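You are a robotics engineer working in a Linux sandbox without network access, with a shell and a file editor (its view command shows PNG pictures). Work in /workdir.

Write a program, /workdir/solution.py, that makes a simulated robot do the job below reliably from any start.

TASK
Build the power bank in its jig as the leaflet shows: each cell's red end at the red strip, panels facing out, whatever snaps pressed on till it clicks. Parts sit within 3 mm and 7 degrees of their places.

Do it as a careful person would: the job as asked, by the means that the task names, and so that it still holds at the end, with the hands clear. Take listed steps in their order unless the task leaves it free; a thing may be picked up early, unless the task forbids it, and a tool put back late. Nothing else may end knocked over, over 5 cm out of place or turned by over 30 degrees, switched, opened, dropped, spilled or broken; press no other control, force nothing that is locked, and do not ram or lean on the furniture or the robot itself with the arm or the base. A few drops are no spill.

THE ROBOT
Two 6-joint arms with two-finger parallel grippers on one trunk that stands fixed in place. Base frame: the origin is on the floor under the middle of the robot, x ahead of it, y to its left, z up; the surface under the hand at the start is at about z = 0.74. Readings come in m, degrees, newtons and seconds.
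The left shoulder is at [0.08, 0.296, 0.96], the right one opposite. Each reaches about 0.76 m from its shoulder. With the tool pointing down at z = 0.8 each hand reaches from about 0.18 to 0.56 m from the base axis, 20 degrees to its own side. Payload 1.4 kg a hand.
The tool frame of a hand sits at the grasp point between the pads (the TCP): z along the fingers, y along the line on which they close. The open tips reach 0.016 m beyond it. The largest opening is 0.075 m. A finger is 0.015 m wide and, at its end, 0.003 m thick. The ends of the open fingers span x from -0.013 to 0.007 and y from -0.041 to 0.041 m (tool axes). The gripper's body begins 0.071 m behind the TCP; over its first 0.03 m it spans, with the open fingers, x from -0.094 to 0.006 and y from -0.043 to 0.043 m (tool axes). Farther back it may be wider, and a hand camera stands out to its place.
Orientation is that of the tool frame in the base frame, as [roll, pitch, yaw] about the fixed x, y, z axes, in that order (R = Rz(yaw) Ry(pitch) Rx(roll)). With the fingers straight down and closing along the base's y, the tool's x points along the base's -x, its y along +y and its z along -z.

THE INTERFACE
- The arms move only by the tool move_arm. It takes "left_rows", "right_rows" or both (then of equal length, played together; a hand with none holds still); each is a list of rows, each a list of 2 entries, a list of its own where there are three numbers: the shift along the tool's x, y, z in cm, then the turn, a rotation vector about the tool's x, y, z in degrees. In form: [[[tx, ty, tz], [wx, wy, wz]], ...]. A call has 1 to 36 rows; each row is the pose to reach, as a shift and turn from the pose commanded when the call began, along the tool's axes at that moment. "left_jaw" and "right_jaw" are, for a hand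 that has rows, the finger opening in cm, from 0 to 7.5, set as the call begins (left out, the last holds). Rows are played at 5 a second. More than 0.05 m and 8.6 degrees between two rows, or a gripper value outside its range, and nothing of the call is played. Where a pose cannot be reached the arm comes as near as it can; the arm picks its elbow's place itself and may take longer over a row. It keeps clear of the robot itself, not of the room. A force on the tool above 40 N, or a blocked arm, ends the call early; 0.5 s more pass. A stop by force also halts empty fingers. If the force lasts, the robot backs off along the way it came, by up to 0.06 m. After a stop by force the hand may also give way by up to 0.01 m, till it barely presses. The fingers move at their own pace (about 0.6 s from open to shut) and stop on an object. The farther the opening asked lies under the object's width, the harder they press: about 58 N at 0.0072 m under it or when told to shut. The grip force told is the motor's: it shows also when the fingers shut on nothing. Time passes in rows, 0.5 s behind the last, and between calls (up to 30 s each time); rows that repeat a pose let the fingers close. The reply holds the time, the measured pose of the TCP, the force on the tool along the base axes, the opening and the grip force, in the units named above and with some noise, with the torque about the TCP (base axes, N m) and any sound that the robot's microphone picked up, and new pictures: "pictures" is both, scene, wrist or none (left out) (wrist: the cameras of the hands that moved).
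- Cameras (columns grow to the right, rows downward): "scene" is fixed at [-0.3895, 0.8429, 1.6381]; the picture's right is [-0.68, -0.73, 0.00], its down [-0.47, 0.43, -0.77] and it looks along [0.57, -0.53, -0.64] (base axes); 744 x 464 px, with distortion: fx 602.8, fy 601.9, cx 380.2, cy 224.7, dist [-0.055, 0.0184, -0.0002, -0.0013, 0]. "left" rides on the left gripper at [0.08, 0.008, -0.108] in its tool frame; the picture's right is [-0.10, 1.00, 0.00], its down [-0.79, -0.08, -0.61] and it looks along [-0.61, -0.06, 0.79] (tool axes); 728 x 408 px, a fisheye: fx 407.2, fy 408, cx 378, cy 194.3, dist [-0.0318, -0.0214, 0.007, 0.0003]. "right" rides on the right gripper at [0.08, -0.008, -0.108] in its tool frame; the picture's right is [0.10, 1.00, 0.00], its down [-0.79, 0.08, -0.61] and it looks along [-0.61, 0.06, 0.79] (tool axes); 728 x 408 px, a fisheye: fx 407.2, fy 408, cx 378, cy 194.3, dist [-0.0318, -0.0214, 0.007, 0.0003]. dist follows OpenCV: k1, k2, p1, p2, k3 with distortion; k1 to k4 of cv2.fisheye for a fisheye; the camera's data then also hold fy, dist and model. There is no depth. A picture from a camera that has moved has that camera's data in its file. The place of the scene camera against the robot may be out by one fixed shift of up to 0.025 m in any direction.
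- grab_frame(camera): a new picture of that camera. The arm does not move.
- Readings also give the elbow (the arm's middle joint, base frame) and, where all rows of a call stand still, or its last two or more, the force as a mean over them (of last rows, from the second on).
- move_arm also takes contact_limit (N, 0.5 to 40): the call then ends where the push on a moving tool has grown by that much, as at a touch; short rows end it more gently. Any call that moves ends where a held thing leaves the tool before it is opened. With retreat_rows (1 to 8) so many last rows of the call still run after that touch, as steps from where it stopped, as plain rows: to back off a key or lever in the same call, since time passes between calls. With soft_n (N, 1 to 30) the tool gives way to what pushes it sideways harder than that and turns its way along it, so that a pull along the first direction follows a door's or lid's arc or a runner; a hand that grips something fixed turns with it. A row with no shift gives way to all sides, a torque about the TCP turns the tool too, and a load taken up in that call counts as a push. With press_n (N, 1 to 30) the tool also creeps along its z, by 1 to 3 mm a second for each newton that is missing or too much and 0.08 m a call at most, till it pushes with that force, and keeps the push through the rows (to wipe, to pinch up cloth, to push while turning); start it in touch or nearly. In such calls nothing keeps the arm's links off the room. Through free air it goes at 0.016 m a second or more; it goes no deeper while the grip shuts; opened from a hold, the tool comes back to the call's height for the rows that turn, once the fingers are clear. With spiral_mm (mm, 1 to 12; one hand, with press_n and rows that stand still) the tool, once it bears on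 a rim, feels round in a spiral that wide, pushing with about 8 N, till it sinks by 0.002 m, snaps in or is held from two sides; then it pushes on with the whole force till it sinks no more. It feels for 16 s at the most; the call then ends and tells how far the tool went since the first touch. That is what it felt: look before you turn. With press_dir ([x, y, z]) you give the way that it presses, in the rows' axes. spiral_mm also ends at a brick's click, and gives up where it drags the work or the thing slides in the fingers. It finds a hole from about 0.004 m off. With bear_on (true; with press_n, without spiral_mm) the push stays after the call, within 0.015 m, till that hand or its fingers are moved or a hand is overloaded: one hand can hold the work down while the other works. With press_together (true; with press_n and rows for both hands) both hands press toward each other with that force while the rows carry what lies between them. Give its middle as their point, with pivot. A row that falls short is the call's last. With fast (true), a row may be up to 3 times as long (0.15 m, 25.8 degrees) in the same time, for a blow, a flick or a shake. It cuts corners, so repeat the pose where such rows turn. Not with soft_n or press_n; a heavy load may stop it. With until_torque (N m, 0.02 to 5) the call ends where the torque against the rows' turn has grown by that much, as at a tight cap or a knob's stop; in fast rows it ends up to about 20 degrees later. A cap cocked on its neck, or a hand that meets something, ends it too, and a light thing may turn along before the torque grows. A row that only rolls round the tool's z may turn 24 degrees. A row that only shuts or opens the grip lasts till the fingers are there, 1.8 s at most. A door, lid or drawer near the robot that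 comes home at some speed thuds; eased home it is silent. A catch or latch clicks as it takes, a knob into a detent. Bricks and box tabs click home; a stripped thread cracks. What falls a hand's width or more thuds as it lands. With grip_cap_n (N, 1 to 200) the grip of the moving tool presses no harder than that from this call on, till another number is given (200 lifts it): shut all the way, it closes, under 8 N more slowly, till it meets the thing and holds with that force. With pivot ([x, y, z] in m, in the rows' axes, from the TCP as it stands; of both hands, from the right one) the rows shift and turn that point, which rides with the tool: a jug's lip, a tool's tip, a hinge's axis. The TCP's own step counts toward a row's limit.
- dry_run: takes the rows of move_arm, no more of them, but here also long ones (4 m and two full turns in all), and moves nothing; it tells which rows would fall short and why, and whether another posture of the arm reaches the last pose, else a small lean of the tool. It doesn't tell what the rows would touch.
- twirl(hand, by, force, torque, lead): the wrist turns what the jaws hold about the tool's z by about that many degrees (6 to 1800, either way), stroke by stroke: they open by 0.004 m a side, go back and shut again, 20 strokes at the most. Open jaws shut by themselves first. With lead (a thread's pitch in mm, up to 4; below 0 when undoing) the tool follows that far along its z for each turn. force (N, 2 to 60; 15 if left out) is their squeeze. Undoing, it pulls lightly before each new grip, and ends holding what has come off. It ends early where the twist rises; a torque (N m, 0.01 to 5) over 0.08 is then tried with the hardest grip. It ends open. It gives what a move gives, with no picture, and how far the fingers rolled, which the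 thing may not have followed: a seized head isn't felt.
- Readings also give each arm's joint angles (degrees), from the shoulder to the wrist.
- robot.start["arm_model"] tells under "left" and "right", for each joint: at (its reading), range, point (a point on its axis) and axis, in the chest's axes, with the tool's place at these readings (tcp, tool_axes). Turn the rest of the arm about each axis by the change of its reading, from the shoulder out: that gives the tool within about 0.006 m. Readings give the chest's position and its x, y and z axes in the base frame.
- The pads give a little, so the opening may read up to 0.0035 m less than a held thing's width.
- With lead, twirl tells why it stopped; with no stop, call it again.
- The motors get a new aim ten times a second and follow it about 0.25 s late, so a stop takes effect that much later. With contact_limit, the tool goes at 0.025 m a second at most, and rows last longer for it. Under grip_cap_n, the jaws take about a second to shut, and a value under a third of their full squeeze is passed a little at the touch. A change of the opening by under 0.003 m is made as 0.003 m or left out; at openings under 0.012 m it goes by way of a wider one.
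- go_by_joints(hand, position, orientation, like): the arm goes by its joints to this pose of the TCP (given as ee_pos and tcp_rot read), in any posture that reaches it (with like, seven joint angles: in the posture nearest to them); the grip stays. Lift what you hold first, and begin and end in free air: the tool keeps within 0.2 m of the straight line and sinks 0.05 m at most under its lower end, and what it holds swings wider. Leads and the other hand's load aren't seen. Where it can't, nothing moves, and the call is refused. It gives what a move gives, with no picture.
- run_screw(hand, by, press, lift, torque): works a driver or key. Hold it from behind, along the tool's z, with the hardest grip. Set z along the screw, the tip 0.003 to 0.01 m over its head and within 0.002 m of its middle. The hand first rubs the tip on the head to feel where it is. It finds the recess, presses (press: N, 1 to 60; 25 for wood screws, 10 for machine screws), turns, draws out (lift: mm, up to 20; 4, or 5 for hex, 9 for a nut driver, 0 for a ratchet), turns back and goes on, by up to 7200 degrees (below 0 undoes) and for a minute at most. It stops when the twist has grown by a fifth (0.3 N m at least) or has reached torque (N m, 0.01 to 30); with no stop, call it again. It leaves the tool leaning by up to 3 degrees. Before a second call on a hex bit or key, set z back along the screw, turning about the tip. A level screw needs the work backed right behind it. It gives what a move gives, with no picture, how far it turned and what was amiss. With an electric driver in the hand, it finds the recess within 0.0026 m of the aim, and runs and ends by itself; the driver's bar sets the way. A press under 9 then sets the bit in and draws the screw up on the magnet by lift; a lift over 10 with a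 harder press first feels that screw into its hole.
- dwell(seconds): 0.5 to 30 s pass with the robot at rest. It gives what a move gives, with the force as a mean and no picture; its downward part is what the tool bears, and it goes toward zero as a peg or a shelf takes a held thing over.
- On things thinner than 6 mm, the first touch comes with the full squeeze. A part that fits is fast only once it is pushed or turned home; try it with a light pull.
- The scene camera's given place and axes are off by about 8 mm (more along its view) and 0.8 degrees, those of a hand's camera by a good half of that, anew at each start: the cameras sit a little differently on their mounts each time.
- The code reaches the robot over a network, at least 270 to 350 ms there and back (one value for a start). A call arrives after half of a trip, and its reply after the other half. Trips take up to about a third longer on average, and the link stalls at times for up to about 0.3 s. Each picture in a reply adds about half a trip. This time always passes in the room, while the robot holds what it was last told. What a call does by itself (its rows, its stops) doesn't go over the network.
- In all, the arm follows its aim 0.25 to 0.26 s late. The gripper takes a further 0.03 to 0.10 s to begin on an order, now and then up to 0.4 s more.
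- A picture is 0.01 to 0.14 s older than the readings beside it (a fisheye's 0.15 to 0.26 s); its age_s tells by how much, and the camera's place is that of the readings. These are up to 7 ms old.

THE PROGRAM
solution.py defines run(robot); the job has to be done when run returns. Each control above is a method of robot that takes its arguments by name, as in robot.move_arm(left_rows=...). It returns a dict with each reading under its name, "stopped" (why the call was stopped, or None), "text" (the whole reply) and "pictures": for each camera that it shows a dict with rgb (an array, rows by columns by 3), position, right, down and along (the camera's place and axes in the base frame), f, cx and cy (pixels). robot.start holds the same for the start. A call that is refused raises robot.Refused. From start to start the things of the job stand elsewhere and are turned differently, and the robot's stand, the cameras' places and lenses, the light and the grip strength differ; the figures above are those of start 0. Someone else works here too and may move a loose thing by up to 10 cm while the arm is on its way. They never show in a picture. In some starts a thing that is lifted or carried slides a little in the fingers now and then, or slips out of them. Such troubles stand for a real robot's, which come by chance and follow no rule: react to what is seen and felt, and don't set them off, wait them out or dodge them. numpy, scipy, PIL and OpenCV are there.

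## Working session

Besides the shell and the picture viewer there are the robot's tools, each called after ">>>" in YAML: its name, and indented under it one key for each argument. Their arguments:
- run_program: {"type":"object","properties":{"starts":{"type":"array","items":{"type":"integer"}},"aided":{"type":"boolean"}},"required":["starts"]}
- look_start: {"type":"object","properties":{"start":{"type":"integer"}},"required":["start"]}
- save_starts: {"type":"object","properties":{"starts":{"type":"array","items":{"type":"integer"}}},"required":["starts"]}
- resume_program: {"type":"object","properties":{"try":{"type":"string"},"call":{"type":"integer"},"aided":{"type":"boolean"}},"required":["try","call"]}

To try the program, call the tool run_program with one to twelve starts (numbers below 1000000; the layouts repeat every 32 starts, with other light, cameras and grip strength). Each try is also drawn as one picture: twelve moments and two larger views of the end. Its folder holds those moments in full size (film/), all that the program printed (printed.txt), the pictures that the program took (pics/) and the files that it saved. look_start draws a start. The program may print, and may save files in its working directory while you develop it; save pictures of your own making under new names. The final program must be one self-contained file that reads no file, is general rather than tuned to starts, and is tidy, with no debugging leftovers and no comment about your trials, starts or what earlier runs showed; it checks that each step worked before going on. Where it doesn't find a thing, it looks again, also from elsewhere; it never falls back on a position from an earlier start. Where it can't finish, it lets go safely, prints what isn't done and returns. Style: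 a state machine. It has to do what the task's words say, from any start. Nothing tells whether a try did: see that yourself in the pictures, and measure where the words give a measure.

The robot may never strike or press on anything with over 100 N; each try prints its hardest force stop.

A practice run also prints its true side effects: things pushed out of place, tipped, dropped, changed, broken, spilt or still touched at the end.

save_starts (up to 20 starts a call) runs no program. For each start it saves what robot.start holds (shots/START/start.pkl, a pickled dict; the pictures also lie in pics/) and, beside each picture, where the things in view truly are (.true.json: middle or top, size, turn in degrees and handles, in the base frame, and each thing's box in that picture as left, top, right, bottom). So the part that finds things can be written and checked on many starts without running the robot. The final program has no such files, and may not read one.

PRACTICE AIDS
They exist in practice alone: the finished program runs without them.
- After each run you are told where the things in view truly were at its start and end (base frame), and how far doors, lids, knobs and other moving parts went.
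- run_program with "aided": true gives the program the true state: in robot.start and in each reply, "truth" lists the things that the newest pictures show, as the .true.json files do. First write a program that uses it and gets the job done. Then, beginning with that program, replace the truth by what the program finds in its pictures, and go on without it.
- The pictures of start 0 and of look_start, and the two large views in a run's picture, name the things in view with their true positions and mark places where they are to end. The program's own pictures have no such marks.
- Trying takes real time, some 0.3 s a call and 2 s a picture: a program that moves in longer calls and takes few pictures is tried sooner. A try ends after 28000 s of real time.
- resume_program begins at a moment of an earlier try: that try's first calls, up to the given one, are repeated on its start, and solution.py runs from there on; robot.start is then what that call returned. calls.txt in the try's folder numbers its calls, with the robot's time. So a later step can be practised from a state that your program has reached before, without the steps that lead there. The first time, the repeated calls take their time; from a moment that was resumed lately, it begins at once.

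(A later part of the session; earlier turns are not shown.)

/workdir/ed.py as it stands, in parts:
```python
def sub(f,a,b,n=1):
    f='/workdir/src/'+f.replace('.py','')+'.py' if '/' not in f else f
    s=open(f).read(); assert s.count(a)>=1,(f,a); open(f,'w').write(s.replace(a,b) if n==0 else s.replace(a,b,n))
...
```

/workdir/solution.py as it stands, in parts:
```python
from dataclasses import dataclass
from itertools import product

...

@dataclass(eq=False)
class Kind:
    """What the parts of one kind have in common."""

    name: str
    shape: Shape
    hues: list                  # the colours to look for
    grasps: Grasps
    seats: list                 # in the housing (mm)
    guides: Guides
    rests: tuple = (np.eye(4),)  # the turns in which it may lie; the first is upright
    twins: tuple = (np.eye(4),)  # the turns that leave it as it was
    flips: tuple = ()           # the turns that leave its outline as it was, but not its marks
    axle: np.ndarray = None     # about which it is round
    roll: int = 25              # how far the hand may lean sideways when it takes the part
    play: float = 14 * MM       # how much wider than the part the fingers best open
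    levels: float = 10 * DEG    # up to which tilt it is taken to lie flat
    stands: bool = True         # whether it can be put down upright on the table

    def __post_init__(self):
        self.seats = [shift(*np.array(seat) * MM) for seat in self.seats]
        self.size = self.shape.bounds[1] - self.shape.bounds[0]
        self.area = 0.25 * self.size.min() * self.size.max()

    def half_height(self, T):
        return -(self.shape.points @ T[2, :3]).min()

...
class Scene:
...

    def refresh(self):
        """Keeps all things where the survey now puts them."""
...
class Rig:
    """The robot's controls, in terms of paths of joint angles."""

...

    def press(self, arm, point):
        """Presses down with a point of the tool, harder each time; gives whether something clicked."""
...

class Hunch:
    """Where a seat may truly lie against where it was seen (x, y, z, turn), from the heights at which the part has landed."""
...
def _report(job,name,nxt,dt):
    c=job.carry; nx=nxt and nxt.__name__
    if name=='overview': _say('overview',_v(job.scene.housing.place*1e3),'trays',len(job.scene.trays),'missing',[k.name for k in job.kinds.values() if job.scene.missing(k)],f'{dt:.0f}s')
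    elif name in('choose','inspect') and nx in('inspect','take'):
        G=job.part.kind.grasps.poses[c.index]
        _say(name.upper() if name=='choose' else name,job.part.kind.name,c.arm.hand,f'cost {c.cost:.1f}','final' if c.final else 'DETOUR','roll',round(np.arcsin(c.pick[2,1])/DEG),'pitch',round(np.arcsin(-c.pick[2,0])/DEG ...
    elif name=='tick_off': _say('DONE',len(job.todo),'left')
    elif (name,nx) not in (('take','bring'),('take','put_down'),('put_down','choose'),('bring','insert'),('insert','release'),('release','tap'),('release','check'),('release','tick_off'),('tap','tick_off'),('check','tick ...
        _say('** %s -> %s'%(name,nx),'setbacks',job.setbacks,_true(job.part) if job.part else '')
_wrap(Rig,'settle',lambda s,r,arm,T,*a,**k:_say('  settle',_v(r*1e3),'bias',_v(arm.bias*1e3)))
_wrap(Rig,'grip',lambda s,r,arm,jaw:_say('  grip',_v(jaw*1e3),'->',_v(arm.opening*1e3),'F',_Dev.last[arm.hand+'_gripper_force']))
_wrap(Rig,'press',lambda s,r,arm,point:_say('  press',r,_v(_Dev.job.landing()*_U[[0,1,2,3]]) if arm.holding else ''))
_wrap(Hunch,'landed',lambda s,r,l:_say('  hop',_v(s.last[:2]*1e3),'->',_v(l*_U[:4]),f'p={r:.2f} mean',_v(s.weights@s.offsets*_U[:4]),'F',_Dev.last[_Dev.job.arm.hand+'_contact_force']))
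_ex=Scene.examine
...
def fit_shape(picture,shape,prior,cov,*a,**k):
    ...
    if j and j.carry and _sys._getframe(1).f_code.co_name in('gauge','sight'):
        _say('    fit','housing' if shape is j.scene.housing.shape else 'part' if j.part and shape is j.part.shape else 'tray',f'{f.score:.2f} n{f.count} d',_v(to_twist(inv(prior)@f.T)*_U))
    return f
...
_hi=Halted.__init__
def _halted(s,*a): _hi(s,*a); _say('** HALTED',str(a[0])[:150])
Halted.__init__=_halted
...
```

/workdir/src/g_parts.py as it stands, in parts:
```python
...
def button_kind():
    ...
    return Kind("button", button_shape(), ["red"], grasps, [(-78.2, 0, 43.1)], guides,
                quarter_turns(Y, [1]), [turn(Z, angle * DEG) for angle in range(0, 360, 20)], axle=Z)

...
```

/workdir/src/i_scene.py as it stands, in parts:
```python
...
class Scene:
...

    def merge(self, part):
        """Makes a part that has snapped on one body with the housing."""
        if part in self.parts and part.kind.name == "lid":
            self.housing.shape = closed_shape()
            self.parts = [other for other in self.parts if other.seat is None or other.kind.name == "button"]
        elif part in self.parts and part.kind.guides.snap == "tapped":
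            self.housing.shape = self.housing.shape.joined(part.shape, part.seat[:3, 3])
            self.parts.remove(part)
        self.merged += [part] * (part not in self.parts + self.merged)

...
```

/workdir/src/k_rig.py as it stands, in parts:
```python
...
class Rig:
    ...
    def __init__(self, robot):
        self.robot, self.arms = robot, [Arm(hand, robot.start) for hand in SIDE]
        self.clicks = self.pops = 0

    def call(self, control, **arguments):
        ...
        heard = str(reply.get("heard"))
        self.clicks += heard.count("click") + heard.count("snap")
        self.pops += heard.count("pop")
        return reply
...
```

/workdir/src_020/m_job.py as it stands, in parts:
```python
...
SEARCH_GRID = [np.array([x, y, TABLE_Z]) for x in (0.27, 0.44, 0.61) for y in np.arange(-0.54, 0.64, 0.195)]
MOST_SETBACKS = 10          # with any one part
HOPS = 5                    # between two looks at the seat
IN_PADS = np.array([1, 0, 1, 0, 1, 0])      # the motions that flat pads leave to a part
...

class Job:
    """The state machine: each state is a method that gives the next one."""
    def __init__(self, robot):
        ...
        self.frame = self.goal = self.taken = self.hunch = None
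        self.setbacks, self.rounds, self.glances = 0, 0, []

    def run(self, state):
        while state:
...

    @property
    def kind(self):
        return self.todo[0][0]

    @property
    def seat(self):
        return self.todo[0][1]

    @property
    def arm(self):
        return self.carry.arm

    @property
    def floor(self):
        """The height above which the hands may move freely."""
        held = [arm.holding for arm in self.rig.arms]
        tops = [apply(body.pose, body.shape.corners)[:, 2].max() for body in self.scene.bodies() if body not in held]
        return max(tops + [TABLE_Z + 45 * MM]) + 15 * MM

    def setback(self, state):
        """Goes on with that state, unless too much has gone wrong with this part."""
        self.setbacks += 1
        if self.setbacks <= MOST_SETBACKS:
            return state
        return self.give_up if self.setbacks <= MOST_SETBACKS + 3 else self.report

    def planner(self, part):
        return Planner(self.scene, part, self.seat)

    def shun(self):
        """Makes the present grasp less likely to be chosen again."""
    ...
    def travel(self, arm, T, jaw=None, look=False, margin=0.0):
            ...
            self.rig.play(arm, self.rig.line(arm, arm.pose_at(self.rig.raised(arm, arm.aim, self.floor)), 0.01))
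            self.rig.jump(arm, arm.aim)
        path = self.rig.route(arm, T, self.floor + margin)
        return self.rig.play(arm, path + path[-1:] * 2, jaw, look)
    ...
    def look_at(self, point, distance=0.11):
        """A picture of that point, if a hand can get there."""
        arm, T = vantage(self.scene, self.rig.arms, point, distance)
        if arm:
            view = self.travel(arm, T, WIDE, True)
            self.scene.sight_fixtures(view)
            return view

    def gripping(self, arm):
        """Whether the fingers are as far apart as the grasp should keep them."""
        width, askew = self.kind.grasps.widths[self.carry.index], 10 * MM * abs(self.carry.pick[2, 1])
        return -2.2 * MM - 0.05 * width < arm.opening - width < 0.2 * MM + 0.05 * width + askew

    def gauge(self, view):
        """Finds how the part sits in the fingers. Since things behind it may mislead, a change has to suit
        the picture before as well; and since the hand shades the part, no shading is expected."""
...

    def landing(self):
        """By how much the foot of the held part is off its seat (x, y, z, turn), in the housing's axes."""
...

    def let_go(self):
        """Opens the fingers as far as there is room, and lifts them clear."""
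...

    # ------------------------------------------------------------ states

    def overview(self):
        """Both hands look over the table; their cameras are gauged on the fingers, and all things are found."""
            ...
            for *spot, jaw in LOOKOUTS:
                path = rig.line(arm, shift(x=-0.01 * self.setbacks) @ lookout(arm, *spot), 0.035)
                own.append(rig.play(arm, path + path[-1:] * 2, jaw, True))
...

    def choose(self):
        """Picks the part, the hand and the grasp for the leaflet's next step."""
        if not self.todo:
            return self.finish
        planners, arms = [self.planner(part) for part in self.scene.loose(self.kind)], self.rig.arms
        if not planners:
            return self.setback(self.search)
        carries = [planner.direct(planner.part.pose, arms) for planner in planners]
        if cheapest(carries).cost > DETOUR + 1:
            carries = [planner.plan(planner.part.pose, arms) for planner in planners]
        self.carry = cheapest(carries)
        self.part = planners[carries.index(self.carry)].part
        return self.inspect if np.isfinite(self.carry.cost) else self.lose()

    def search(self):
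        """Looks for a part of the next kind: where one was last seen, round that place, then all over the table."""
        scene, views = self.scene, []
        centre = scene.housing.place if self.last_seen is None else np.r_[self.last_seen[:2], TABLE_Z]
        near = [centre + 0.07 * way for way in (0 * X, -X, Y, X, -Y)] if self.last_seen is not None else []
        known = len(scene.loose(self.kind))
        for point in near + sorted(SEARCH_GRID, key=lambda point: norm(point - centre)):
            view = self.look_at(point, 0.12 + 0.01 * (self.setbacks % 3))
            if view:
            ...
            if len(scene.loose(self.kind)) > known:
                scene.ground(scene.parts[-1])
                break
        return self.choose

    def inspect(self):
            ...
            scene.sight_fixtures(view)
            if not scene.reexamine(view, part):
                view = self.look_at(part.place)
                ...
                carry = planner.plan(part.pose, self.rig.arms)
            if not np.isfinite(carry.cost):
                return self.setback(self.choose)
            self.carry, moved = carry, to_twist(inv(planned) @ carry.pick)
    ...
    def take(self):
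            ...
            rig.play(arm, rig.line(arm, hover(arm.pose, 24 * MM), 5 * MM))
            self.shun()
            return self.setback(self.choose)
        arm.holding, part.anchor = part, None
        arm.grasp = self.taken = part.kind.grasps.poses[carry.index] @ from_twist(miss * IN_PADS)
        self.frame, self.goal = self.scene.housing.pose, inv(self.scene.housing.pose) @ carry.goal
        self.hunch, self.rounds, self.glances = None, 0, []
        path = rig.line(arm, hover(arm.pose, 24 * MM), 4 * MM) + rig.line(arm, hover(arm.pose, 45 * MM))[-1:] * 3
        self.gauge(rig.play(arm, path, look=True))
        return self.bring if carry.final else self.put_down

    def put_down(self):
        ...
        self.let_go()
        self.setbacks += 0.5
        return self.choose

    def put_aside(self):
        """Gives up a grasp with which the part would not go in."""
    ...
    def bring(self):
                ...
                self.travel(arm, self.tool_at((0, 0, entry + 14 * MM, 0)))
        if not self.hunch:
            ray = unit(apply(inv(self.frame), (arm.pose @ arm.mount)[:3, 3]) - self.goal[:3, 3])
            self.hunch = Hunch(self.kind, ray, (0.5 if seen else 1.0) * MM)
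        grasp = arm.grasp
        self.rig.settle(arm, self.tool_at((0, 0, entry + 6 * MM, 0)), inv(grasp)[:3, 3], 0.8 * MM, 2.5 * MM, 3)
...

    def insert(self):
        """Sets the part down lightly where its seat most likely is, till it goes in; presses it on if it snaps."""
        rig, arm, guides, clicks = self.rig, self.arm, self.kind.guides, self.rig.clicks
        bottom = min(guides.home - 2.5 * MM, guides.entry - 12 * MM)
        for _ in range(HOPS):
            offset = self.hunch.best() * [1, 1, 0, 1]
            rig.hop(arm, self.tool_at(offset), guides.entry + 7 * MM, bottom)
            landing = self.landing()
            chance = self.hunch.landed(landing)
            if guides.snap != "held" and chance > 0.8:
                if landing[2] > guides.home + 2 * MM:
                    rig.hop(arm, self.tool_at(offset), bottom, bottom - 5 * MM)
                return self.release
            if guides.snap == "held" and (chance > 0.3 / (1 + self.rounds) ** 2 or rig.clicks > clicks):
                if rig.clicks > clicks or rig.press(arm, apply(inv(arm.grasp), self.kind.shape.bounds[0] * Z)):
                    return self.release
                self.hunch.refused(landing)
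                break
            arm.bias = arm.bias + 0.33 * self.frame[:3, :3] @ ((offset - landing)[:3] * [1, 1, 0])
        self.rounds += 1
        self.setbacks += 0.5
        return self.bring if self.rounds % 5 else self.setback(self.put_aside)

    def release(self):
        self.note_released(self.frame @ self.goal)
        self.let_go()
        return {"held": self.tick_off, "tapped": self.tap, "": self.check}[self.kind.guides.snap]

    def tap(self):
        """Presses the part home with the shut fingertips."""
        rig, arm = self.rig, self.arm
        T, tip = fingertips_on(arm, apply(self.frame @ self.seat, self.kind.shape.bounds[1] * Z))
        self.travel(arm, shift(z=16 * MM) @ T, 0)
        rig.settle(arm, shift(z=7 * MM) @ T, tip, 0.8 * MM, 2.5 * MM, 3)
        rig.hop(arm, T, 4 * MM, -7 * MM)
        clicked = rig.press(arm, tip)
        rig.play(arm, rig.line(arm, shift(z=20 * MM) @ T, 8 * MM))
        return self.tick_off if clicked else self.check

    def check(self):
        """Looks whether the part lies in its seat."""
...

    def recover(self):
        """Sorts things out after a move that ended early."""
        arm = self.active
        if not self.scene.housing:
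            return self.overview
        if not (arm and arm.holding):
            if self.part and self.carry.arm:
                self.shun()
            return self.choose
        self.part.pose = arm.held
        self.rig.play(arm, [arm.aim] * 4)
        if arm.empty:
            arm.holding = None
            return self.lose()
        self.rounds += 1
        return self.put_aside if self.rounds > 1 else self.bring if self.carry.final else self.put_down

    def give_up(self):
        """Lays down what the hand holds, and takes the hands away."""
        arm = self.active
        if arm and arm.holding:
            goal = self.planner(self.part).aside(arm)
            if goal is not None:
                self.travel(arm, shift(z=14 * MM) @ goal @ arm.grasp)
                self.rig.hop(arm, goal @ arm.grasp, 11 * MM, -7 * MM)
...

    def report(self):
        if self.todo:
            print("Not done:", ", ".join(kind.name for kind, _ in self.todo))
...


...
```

```bash
cd /workdir && cat > /tmp/e1.py <<'EOF'
import sys; sys.path.insert(0,'/workdir')
from ed import *
sub('k_rig','self.clicks = self.pops = 0','self.snaps = self.pops = 0')
sub('k_rig','''        self.clicks += heard.count("click") + heard.count("snap")
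''','''        self.snaps += heard.count("click") + heard.count("snap") - heard.count("pop")
''')
sub('k_rig','''"""The robot's controls, in terms of paths of joint angles."""''','''"""The robot's controls, in terms of paths of joint angles. It counts the snaps heard, less those that popped open."""''')
cut('k_rig','    def press(self, arm, point):','class Hunch','''    def press(self, arm, point, snaps):
        """Presses down with a point of the tool, harder each time, till there are more snaps than that."""
        rest, point = arm.q, apply(arm.pose, point)
        with suppress(Halted):
            for force in PRESSES:
                if self.snaps <= snaps:
                    strain = arm.torques(rest, -force * Z, point) / STIFFNESS
                    self.play(arm, [rest + s * strain for s in (0.25, 0.45, 0.6, 0.75, 0.88, 1, 1, 1, 0.7, 0.4, 0.2, 0.1)])


''')
sub('a_geom','from dataclasses import dataclass\n','from contextlib import suppress\nfrom dataclasses import dataclass\n')
cut('i_scene','    def merge(self, part):','    def refresh','''    def merge(self, part):
        """Makes a part that has snapped on one body with the housing; the lid covers all that is in it."""
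        lid = part.kind.name == "lid"
        if part in self.parts and (lid or part.kind.guides.snap == "tapped"):
            self.housing.shape = closed_shape() if lid else self.housing.shape.joined(part.shape, part.seat[:3, 3])
            self.merged += [other for other in self.parts if other is part or lid and other.seat is not None]
            self.parts = [other for other in self.parts if other not in self.merged]

''')
M='m_job'
sub(M,'HOPS = 5 ','HOPS = 6 ')
sub(M,'MOST_SETBACKS = 10          # with any one part','MOST_SETBACKS = 10          # in any one step')
cut(M,'class Job:','    def run(self, state):','''@dataclass(eq=False)
class Step:
    """The building in of one part."""

    kind: Kind
    seat: np.ndarray
    part: Body = None           # once it has been let go in the seat
    done: bool = False          # whether it has been seen in place or, if it snaps, heard to click
    doubt: float = 1.0          # how likely it is to need a press
    taps: int = 0
    setbacks: float = 0.0


class Job:
    """The state machine: each state is a method that gives the next one."""

    def __init__(self, robot):
        self.rig, self.kinds = Rig(robot), kinds_in_order()
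        self.scene = Scene(self.rig.arms)
        self.steps = [Step(kind, seat) for kind in self.kinds.values() for seat in kind.seats]
        self.step = self.steps[0]
        self.active = self.part = self.carry = self.last_seen = None
        self.frame = self.goal = self.taken = self.hunch = None
        self.rounds, self.snaps, self.pops, self.glances = 0, 0, 0, []

''')
cut(M,'    @property\n    def kind(self):','    @property\n    def arm(self):','''    @property
    def kind(self):
        return self.step.kind

''')
cut(M,'    def setback(self, state):','    def shun','''    @property
    def clicked(self):
        """Whether something has snapped since the part was taken or touched."""
        return self.rig.snaps > self.snaps

    @property
    def unsnapped(self):
        """How many of the placed parts still have to snap."""
        return sum(bool(step.part and step.kind.guides.snap) for step in self.steps) - self.rig.snaps

    @property
    def pressable(self):
        """The steps with a placed part that snaps and is not under the lid."""
        lid = [step.kind.name for step in self.steps].index("lid")
        return [step for step in self.steps[lid if self.steps[lid].part else 0:] if step.part and step.kind.guides.snap]

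    def setback(self, state, weight=1.0):
        """Goes on with that state, unless too much has gone wrong in this step."""
        self.step.setbacks += weight
        if self.step.setbacks <= MOST_SETBACKS:
            return state
        return self.give_up if self.step.setbacks <= MOST_SETBACKS + 3 else self.report

    def planner(self, part):
        return Planner(self.scene, part, self.step.seat)

''')
sub(M,'''            self.rig.jump(arm, arm.aim)
''','''            with suppress(Halted):
                self.rig.jump(arm, arm.aim)
''')
cut(M,'        arm, T = vantage(self.scene, self.rig.arms, point, distance)','    def gripping','''        arm, T = vantage(self.scene, self.rig.arms, point, distance)
        with suppress(Halted):
            if arm:
                view = self.travel(arm, T, WIDE, True)
                self.scene.sight_fixtures(view)
                return view

    def housing_in(self, view):
        """The housing's pose as a picture shows it, or else as it is known."""
        frame = self.scene.sight(view, self.scene.housing)
        return self.scene.housing.pose if frame is None else frame

''')
cut(M,'    def landing(self):','    def let_go','''    def touch_down(self, offset):
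        """Lowers the held part lightly at an offset. Gives by how much its foot has landed off the seat
        (x, y, z, turn) in the housing's axes, and the heights of its two ends."""
        arm, kind = self.arm, self.kind
        self.rig.hop(arm, self.tool_at(offset), kind.guides.entry + 7 * MM, self.hunch.ledge.min() - 12 * MM)
        held = inv(self.frame) @ arm.held
        points = kind.shape.bounds[0] * Z + np.vstack([0 * Z, kind.ends * kind.guides.probe.any()]) @ self.goal[:3, :3]
        misses = apply(held, points) - apply(self.goal, points)
        arm.bias = arm.bias + 0.33 * self.frame[:3, :3] @ ((offset[:3] - misses[0]) * [1, 1, 0])
        return np.r_[misses[0], wrap(heading(held) - heading(self.goal))], misses[1:, 2]

''')
sub(M,'''    # ------------------------------------------------------------ states
''','''    def in_seat(self, view):
        """Whether a picture shows the placed part in its seat; None if it does not show the part."""
        part = self.part
        seat = self.housing_in(view) @ part.seat
        part.pose, part.cov = seat, spread([1.5, 1.5, 3], 3)
        if self.scene.examine(view, part)[0] > FAIR:
            off, ray = to_twist(inv(seat) @ part.pose), unit(apply(inv(part.pose), view.camera[:3, 3]))
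            off[:3] -= ray * np.clip(ray @ off[:3], -2.5 * MM, 2.5 * MM)
            off[3:] -= 0 if part.kind.axle is None else part.kind.axle * (part.kind.axle @ off[3:])
            return norm(off[:3]) < 2.2 * MM and norm(off[3:]) < 5 * DEG

    # ------------------------------------------------------------ states
''')
sub(M,'shift(x=-0.01 * self.setbacks)','shift(x=-0.01 * self.step.setbacks)')
cut(M,'    def choose(self):','        planners, arms =','''    def choose(self):
        """Takes up the leaflet's next step; before a new kind of part, all that snaps has to have clicked."""
        waiting, pressable = [step for step in self.steps if not step.part], self.pressable
        if self.rig.pops > self.pops:
            self.pops, near = self.rig.pops, (self.scene.housing.pose @ self.step.seat)[:3, 3]
            for step in pressable:
                step.doubt = max(step.doubt, 0.9 * np.exp(-max(step.part.distance(near), 0) / 0.04))
        if not (waiting and any(step.kind is waiting[0].kind for step in pressable)):
            if self.unsnapped > 0 or any(step.doubt == 1 for step in pressable):
                self.step = max(pressable, key=lambda step: step.doubt)
                return self.tap
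            for step in pressable:
                step.done, step.doubt = True, 0.01
                self.scene.merge(step.part)
        if not waiting:
            return self.finish
        self.step = waiting[0]
        return self.plan

    def plan(self):
        """Picks the part, the hand and the grasp."""
''')
sub(M,'0.12 + 0.01 * (self.setbacks % 3)','0.12 + 0.01 * (self.step.setbacks % 3)')
sub(M,'''                scene.ground(scene.parts[-1])
                break
        return self.choose''','''                scene.ground(scene.parts[-1])
                break
        return self.plan''')
sub(M,'''            if not np.isfinite(carry.cost):
                return self.setback(self.choose)''','''            if not np.isfinite(carry.cost):
                return self.setback(self.plan)''')
sub(M,'''            self.shun()
            return self.setback(self.choose)
        arm.holding''','''            self.shun()
            return self.setback(self.plan)
        arm.holding''')
sub(M,'self.hunch, self.rounds, self.glances = None, 0, []','self.rounds, self.snaps, self.glances = 0, rig.snaps, []')
sub(M,'''        self.setbacks += 0.5
        return self.choose

    def put_aside''','''        return self.setback(self.plan, 0.5)

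    def put_aside''')
cut(M,'        if not self.hunch:','        grasp = arm.grasp','''        ray = unit(apply(inv(self.frame), (arm.pose @ arm.mount)[:3, 3]) - self.goal[:3, 3])
        self.hunch = Hunch(self.kind, ray, (0.5 if seen else 1.0) * min(1 + 0.4 * self.rounds, 3) * MM)
''')
cut(M,'    def insert(self):','    def recover','''    def insert(self):
        """Feels for the ledge, then sets the part down lightly where its seat most likely is, till it goes in."""
        hunch, guides = self.hunch, self.kind.guides
        if guides.probe.any():
            hunch.probed(self.touch_down(np.r_[guides.probe, 0, 0])[1])
        for _ in range(HOPS):
            if self.clicked:
                break
            landing, heights = self.touch_down(hunch.best())
            if hunch.landed(landing, heights):
                gap = (heights - hunch.ledge).mean() + guides.ledge - guides.home
                if guides.snap == "held":
                    self.rig.press(self.arm, apply(inv(self.arm.grasp), self.kind.shape.bounds[0] * Z), self.snaps)
                elif gap > 2 * MM:
                    self.rig.play(self.arm, self.rig.line(self.arm, shift(z=-5 * MM) @ self.arm.pose_at(self.arm.aim), 3 * MM))
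                return self.release
        self.rounds += 1
        return self.release if self.clicked else self.setback(self.bring if self.rounds % 5 else self.put_aside, 0.5)

    def release(self):
        """Lets the part go in its seat."""
        step, part = self.step, self.part
        self.note_released(self.frame @ self.goal)
        step.part, step.doubt, step.taps, part.seat, self.last_seen = part, 1.0, 0, self.goal, None
        self.let_go()
        if not self.kind.guides.snap:
            return self.check
        if self.clicked:
            step.done, step.doubt = True, 0.2
        return self.choose

    def tap(self):
        """Presses a placed part home with the shut fingertips."""
        rig, step, known = self.rig, self.step, self.scene.housing.pose
        top = apply(known @ step.seat, step.kind.shape.bounds[1] * Z)
        arm, T, tip = fingertips_on(rig.arms, top, self.scene.bodies(step.part), self.active, step.taps)
        self.part, self.snaps, step.taps, step.doubt = step.part, rig.snaps, step.taps + 1, step.doubt / 2
        T = self.housing_in(self.travel(arm, shift(z=20 * MM) @ T, 0, True)) @ inv(known) @ T
        rig.settle(arm, shift(z=7 * MM) @ T, tip, 0.8 * MM, 2.5 * MM, 3, 5 * MM)
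        rig.hop(arm, T, 4 * MM, -7 * MM)
        rig.press(arm, tip, self.snaps)
        rig.play(arm, rig.line(arm, shift(z=20 * MM) @ T, 8 * MM))
        if self.clicked or self.unsnapped <= 0:
            step.done, step.doubt = True, 0.01
            return self.choose
        return self.setback(self.choose if step.done else self.check)

    def check(self):
        """Looks whether the part lies in its seat; if it does not, or will not click, it is taken out again."""
        step, part, arm = self.step, self.part, self.active
        seated = self.in_seat(self.travel(arm, hover(arm.pose, 28 * MM), WIDE, True))
        if not seated:
            view = self.look_at(part.place, 0.08)
            seated = self.in_seat(view) if view else seated
        if not self.kind.guides.snap:
            step.done = bool(seated)
        elif seated and step.taps < 2:
            return self.choose
        elif seated is not None and not np.isfinite(self.planner(part).plan(part.pose, self.rig.arms).cost):
            return self.choose
        if step.done:
            return self.choose
        step.part = part.seat = None
        return self.setback(self.plan)

''')
cut(M,'    def recover(self):','    def give_up','''    def recover(self):
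        """Sorts things out after a move that ended early."""
        arm, step = self.active, self.step
        if not self.scene.housing:
            return self.overview
        if not (arm and arm.holding):
            if step.part:
                return self.choose if step.done or self.kind.guides.snap else self.check
            if self.part and self.carry.arm:
                self.shun()
            return self.plan
        if step.part or self.clicked:
            return self.release
        self.part.pose = arm.held
        self.rig.play(arm, [arm.aim] * 4)
        if arm.empty:
            arm.holding = None
            return self.lose()
        self.rounds += 1
        return self.put_aside if self.rounds > 1 else self.bring if self.carry.final else self.put_down

''')
sub(M,'''            goal = self.planner(self.part).aside(arm)
            if goal is not None:
                self.travel(arm, shift(z=14 * MM) @ goal @ arm.grasp)''','''            goal = None if self.step.part or self.clicked else self.planner(self.part).aside(arm)
            if goal is not None:
                self.travel(arm, shift(z=14 * MM) @ goal @ arm.grasp)''')
cut(M,'    def report(self):','def run(robot)','''    def report(self):
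        left = [step.kind.name for step in self.steps if not step.done]
        if self.unsnapped > 0:
            left.append(f"{self.unsnapped} placed but not snapped")
        print("Not done: " + ", ".join(left) if left else "The power bank is built.")


''')
EOF
python3 /tmp/e1.py
cat > trace.py <<'EOF'
def _report(job,name,nxt,dt):
    c=job.carry; nx=nxt and nxt.__name__
    if name=='overview': _say('overview',_v(job.scene.housing.place*1e3),'trays',len(job.scene.trays),'missing',[k.name for k in job.kinds.values() if job.scene.missing(k)],f'{dt:.0f}s')
    elif name in('plan','inspect') and nx in('inspect','take'):
        G=job.part.kind.grasps.poses[c.index]
        _say(name.upper() if name=='plan' else name,job.part.kind.name.replace(' ','_'),c.arm.hand,f'c{c.cost:.1f}','final' if c.final else 'DETOUR',f'r{round(np.arcsin(c.pick[2,1])/DEG)} p{round(np.arcsin(-c.pick[2,0])/DEG)}','at',_v(G[:3,3]*1e3,0),'open',_v(c.opening*1e3),_true(job.part) if name=='inspect' else f"t={_Dev.last['t']:.0f}",f'{dt:.0f}s')
    elif (name,nx) in (('check','choose'),('release','choose'),('tap','choose')): _say('END',name,job.kind.name.replace(' ','_'),'done' if job.step.done else 'open',f"t={_Dev.last['t']:.0f}")
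    elif (name,nx) not in (('take','bring'),('take','put_down'),('put_down','plan'),('bring','insert'),('insert','release'),('release','check'),('choose','plan'),('choose','tap'),('choose','finish'),('finish','report'),('report',None)):
        _say('** %s -> %s'%(name,nx),'setbacks',job.step.setbacks,_true(job.part) if job.part else '')
_wrap(Rig,'settle',lambda s,r,arm,T,*a,**k:_say('  settle',_v(r*1e3),'bias',_v(arm.bias*1e3)))
_wrap(Rig,'grip',lambda s,r,arm,jaw:_say('  grip',_v(jaw*1e3),'->',_v(arm.opening*1e3),'F',_Dev.last[arm.hand+'_gripper_force']))
_wrap(Rig,'press',lambda s,r,arm,point,n:_say('  press',s.snaps>n,arm.hand,f'p{round(np.arcsin(-arm.pose[2,0])/DEG)}'))
_wrap(Job,'touch_down',lambda j,r,o:_say('  hop',_v(o[:2]*1e3),'->',_v(r[0]*_U[:4]),'ends',_v(r[1]*1e3),'F',_Dev.last[j.arm.hand+'_contact_force']))
_wrap(Hunch,'landed',lambda s,r,l,h:_say('   landed',r,'mean',_v(s.weights@s.offsets*_U[:4])))
_ex=Scene.examine
def _examine(s,view,part,mm=1.0):
    T=part.pose; r=_ex(s,view,part,mm); j=_Dev.job; by=_sys._getframe(1).f_code.co_name
    if by in('reexamine','in_seat'): _say('  '+by,_v(r,2),'d',_v(to_twist(inv(T)@part.pose)*_U),_true(part) if by=='in_seat' else '')
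    return r
Scene.examine=_examine
_fs=fit_shape
def fit_shape(picture,shape,prior,cov,*a,**k):
    f=_fs(picture,shape,prior,cov,*a,**k); j=_Dev.job
    if j and j.carry and _sys._getframe(1).f_code.co_name in('gauge','sight'):
        _say('    fit','housing' if shape is j.scene.housing.shape else 'part' if j.part and shape is j.part.shape else 'tray',f'{f.score:.2f} n{f.count} d',_v(to_twist(inv(prior)@f.T)*_U))
    return f
_wrap(Job,'measure',lambda j,r,view:_say('  measure',r,_v(to_twist(inv(j.frame@j.goal)@j.arm.held)*_U),_true(j.part)))
_g=Job.gauge
def _gauge(j,view):
    g=view.arm.grasp; _g(j,view); _say('   gauge d',_v(to_twist(g@inv(view.arm.grasp))*_U),_true(j.part) if _sys._getframe(1).f_code.co_name=='take' else '')
Job.gauge=_gauge
_hi=Halted.__init__
def _halted(s,*a): _hi(s,*a); _say('** HALTED',str(a[0])[:150])
Halted.__init__=_halted
_ch=Job.choose
def choose(j):
    r=_ch(j)
    return j.finish if _STOP and j.steps.index(j.step)>=_STOP else r
Job.choose=choose
for _n in 'overview choose plan search inspect take put_down put_aside bring insert release tap check recover give_up finish report'.split(): _state(_n)
def _setup(job): pass
EOF
cat > tt.py <<'EOF'
import sys,re,glob
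for pat in sys.argv[1:]:
  for d in sorted(glob.glob('/workdir/runs/'+pat+'*')):
    print('==',d.split('/')[-1]); o=''
    for l in open(d+'/trace.txt'):
        w=l.split(); n=w[0]; k=w[1]
        if k in('fit','settle','reexamine','PLAN','grip','gauge','landed'): continue
        if k=='inspect': o+=f'{n}{w[2][:7]} {w[3][0]} {w[4]} {"D " if w[5]!="final" else ""}{w[6]} {w[7]}: '
        elif k=='hop': o+=f'{w[5]},{w[6]},{w[10]}/{w[11]} ' if w[10]!=w[11] else f'{w[5]},{w[6]},{w[7]} '
        elif k=='measure': o+='' if w[2]=='True' else 'm? '
        elif k=='press': o+=('SNAP ' if w[2]=='True' else f'nosnap({w[3][0]},{w[4]}) ')
        elif k=='in_seat': o+=f'see{w[2]}[{" ".join(w[5:8])}] '
        elif k=='END':
            if w[2]=='tap': o+=f'{w[3]}{"" if w[4]=="done" else "?"} '
            else: print(o+w[4]+' '+w[5]); o=''
        elif k=='!!' and l.strip().endswith('heard: snap'): o+='s '
        elif l.split(None,1)[1].startswith('** insert -> bring'): o+='| '
        else: print(o+re.sub(r'\(est.*','',' '.join(w))[:150]); o=''
    if o: print(o)
EOF
sed -i 's/S.build_in(p,seat)/p.seat=seat; S.refresh(); S.merge(p)/' tplan.py
python3 build.py && python3 -m pyflakes solution.py 2>/dev/null | head; python3 tplan.py 3; sed -n '/def choose/,/def report/p' src/m_job.py | head -60
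```

```text
3 (0.42, -0.01) red l1 bla l0 cel l1,l1,l1,l1,l1r5,l4D cir r1 dis r0 lam r1 por r0 bar r0,r0 lid r2r20 but r0 12s
    def choose(self):
        """Takes up the leaflet's next step; before a new kind of part, all that snaps has to have clicked."""
        waiting, pressable = [step for step in self.steps if not step.part], self.pressable
        if self.rig.pops > self.pops:
            self.pops, near = self.rig.pops, (self.scene.housing.pose @ self.step.seat)[:3, 3]
            for step in pressable:
                step.doubt = max(step.doubt, 0.9 * np.exp(-max(step.part.distance(near), 0) / 0.04))
        if not (waiting and any(step.kind is waiting[0].kind for step in pressable)):
            if self.unsnapped > 0 or any(step.doubt == 1 for step in pressable):
                self.step = max(pressable, key=lambda step: step.doubt)
                return self.tap
            for step in pressable:
                step.done, step.doubt = True, 0.01
                self.scene.merge(step.part)
        if not waiting:
            return self.finish
        self.step = waiting[0]
        return self.plan

    def plan(self):
        """Picks the part, the hand and the grasp."""
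        planners, arms = [self.planner(part) for part in self.scene.loose(self.kind)], self.rig.arms
        if not planners:
            return self.setback(self.search)
        carries = [planner.direct(planner.part.pose, arms) for planner in planners]
        if cheapest(carries).cost > DETOUR + 1:
            carries = [planner.plan(planner.part.pose, arms) for planner in planners]
        self.carry = cheapest(carries)
        self.part = planners[carries.index(self.carry)].part
        return self.inspect if np.isfinite(self.carry.cost) else self.lose()

    def search(self):
        """Looks for a part of the next kind: where one was last seen, round that place, then all over the table."""
        scene, views = self.scene, []
        centre = scene.housing.place if self.last_seen is None else np.r_[self.last_seen[:2], TABLE_Z]
        near = [centre + 0.07 * way for way in (0 * X, -X, Y, X, -Y)] if self.last_seen is not None else []
        known = len(scene.loose(self.kind))
        for point in near + sorted(SEARCH_GRID, key=lambda point: norm(point - centre)):
            view = self.look_at(point, 0.12 + 0.01 * (self.step.setbacks % 3))
            if view:
                views = views[-2:] + [view]
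                scene.find(views, self.kind)
            if len(scene.loose(self.kind)) > known:
                scene.ground(scene.parts[-1])
                break
        return self.plan

    def inspect(self):
        """Looks at the part from just above, and plans the grasp anew on what it sees."""
        part, scene = self.part, self.scene
        for _ in range(3):
            arm, planned = self.arm, self.carry.pick
            view = self.travel(arm, hover(planned, 35 * MM + 0.25 * part.kind.size.max()), WIDE, True)
            scene.sight_fixtures(view)
            if not scene.reexamine(view, part):
                view = self.look_at(part.place)
                if not (view and scene.reexamine(view, part)):
                    return self.lose()
            for other in scene.parts:
                if other is not part and other.seat is None and other.distance(part.place) < 0.05:
```

```bash
cd /workdir && python3 - <<'EOF'
from ed import *
sub('m_job','''        if not (waiting and any(step.kind is waiting[0].kind for step in pressable)):
''','''        if pressable and not (waiting and pressable[-1].kind is waiting[0].kind):
''')
EOF
python3 build.py; cat off.py; ls runs/020_start17/st | tail -12; tail -22 runs/020_start17/trace.txt | cut -c1-200
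```

```text
# offline access to a run's states and pictures
import sys,glob,pickle,json,os,time
from show import picfiles
_src=''.join(open(f).read() for f in sorted(glob.glob('/workdir/src/*.py')))
open('/tmp/_all.py','w').write(_src); exec(compile(_src,'/tmp/_all.py','exec'),globals())
_t=open('/workdir/tail.py').read(); exec(_t[:_t.index('#TRACE')],globals())
from dev import overlay
from functools import lru_cache
@lru_cache(8)
def log(run): 
    L=pickle.load(open(f'/workdir/runs/{run}/log.pkl','rb'))
    try: off=int(open(f'/workdir/runs/{run}/off.txt').read())
    except Exception: off=0
    return {n+1+off:l for n,l in enumerate(L)},picfiles(run)[0]
def state(run,call,name=''):
    F=[f for f in sorted(glob.glob(f'/workdir/runs/{run}/st/*{name}.pkl'),key=lambda f:(os.path.basename(f)[:4],os.path.getmtime(f))) if int(os.path.basename(f)[:4])<=call]
    return _load(F[-1])
def view_of(job,run,call):
    L,P=log(run); r=L[call][2]; (h,p),=r['pictures'].items()
    for a in job.rig.arms: a.read(r)
    arm=[a for a in job.rig.arms if a.hand==h][0]
    _Dev.truth=r.get('truth') or []
    return View(arm,{**p,'rgb':cv2.imread(P[call])[...,::-1]}).mask_fingers()
def draw(view,items,s=3,crop=True,gain=1.3,pad=25):
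    return overlay(view,[visible_edges(view,sh,T,view.up,ot).pixels for sh,T,ot in items],s,crop,gain,pad=pad)
def save(ims,path='/workdir/v/a.png',cols=3):
    H=max(i.shape[0] for i in ims); rows=[np.hstack([np.pad(i,((0,H-i.shape[0]),(0,4),(0,0))) for i in ims[k:k+cols]]) for k in range(0,len(ims),cols)]
    W=max(r.shape[1] for r in rows); cv2.imwrite(path,np.vstack([np.pad(r,((0,4),(0,W-r.shape[1]),(0,0))) for r in rows]))
V=_v; U=_U; true=_true; Dev=_Dev
0399_search.pkl
0400_choose.pkl
0400_recover.pkl
0400_search.pkl
0401_choose.pkl
0401_recover.pkl
0401_search.pkl
0404_choose.pkl
0404_finish.pkl
0404_give_up.pkl
0404_recover.pkl
0407_report.pkl
[394]   grip 25.2 -> 25.2 F 0.1
[395] DONE 1 left
[395] ** choose -> search setbacks 1 
[396]    !! right hand out of reach, approached as far as the arm can: row 14 (row 14: the arm would meet the robot's body; short by 0.005 m and 1.0 degrees)
[396] ** HALTED a pose is out of reach
[396] ** recover -> choose setbacks 2 
[396] ** choose -> search setbacks 3 
[399]    !! right hand out of reach, approached as far as the arm can: row 2 (row 2: the arm would meet the robot's body; short by 0.01 m and 1.0 degrees)
[399] ** HALTED a pose is out of reach
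[399] ** recover -> choose setbacks 4 
[399] ** choose -> search setbacks 5 
[400] ** HALTED it found no way there; nothing moved
[400] ** recover -> choose setbacks 6 
[400] ** choose -> search setbacks 7 
[401] ** HALTED it found no way there; nothing moved
[401] ** recover -> choose setbacks 8 
[401] ** choose -> search setbacks 9 
[404]    !! right hand out of reach, approached as far as the arm can: row 2 (row 2: the arm would meet the robot's body; short by 0.012 m and 1.0 degrees)
[404] ** HALTED a pose is out of reach
[404] ** recover -> choose setbacks 10 
[404] ** choose -> give_up setbacks 11 
[404] ** give_up -> finish setbacks 11 
```

```bash
cd /workdir && grep -n "button" runs/020_start17/trace.txt | head; cat > t.py <<'EOF'
from off import *
from tr import truth
print([t for t in truth(17) if 'button' in t['name']])
import glob
for f in sorted(glob.glob('runs/020_start17/st/039[45]*')): print(f)
j=state('020_start17',395,'choose'); S=j.scene
print([(p.kind.name,V(p.place*1e3),V(p.pose[2,:3],2)) for p in S.parts])
j=_load(glob.glob('runs/020_start17/st/0395_tick*')[0]) if glob.glob('runs/020_start17/st/0395_tick*') else j
S=j.scene
print([(p.kind.name,V(p.place*1e3),V(p.pose[2,:3],2)) for p in S.parts if p.kind.name=='button'])
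EOF
sed -i 's/^V=_v/_load=_load; V=_v/' off.py; sed -i '1a from off import _load' t.py; python3 t.py
```

```text
[{'name': 'red lamp button', 'centre': [0.294, -0.25, 0.745], 'size': [0.015, 0.015, 0.011], 'yaw': 168.0, 'tilt': 0, 'foot_top_z': [0.74, 0.751]}]
runs/020_start17/st/0395_choose.pkl
runs/020_start17/st/0395_search.pkl
runs/020_start17/st/0395_tick_off.pkl
[('button', '290.0 -250.7 748.3', '-1.00 -0.00 0.01')]
[('button', '290.0 -250.7 748.3', '-1.00 -0.00 0.01')]
```

```bash
cd /workdir && cat > t.py <<'EOF'
from off import *
from off import _load
j=_load(glob.glob('runs/020_start17/st/0395_tick*')[0]); S=j.scene
p=[p for p in S.parts if p.kind.name=='button'][0]; k=p.kind
print(p.pose)
S.parts=[p]; S.housing.shape=closed_shape()
pl=Planner(S,p,k.seats[0])
for arm in pl.arms:
    print(arm.hand,'seating',np.isfinite(pl.seating[arm]).any(0).sum(),pl.seating[arm].min())
    c,poses,op=pl.picks(arm,p.pose,np.ones(len(k.grasps.poses),bool))
    print(' picks',np.isfinite(c).sum(),c.min())
print([ (b.shape.bounds*1e3, V(b.place*1e3), round(float(b.distance(p.place)),3)) for b in pl.bodies])
c=pl.plan(p.pose,pl.arms); print(c.cost,c.final)
print(k.stances(p.pose))
EOF
python3 t.py
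```

```text
[[-0.006  -0.1479 -0.989   0.29  ]
 [ 0.0011 -0.989   0.1479 -0.2507]
 [-1.     -0.0002  0.0061  0.7483]
 [ 0.      0.      0.      1.    ]]
left seating 90 0.0
 picks 5 2.085771038692632
right seating 54 0.22836140246613945
 picks 22 6.748919021978358e-32
[(array([[-108. ,  -40. ,    6. ],
       [ 108. ,   40. ,   62.8]]), '470.6 -10.5 740.0', 0.141), (array([[-145. ,  -53.9,    0. ],
       [ 145. ,   53.9,   13.2]]), '470.6 -10.5 740.0', 0.127), (array([[-139.3, -161. ,    0. ],
       [ 139.3,   28.1,   14.1]]), '578.6 300.2 740.0', 0.411), (array([[-134.6,  -41. ,    0. ],
       [ 144.4,  148.3,   15.7]]), '470.7 -309.0 740.0', 0.14), (array([[-330.,    0.,  -10.],
       [ 330.,  300.,  300.]]), '739.1 -10.2 740.0', 0.444)]
inf True
[array([[ 0.006 ,  0.1479, -0.989 ,  0.29  ],
       [-0.0011,  0.989 ,  0.1479, -0.2507],
       [ 1.    ,  0.0002,  0.0061,  0.7483],
       [ 0.    ,  0.    ,  0.    ,  1.    ]])]
```

```bash
cd /workdir && python3 - <<'EOF'
from ed import *
sub('g_parts','''                quarter_turns(Y, [1]), [turn(Z, angle * DEG)''','''                quarter_turns(Y, [3]), [turn(Z, angle * DEG)''')
EOF
python3 t.py | tail -6; python3 build.py; rm -rf src_021; cp -r src src_021
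```

```text
       [ 330.,  300.,  300.]]), '739.1 -10.2 740.0', 0.444)]
4.570739296435233 False
[array([[ 0.006 ,  0.1479, -0.989 ,  0.29  ],
       [-0.0011,  0.989 ,  0.1479, -0.2507],
       [ 1.    ,  0.0002,  0.0061,  0.7483],
       [ 0.    ,  0.    ,  0.    ,  1.    ]])]
```

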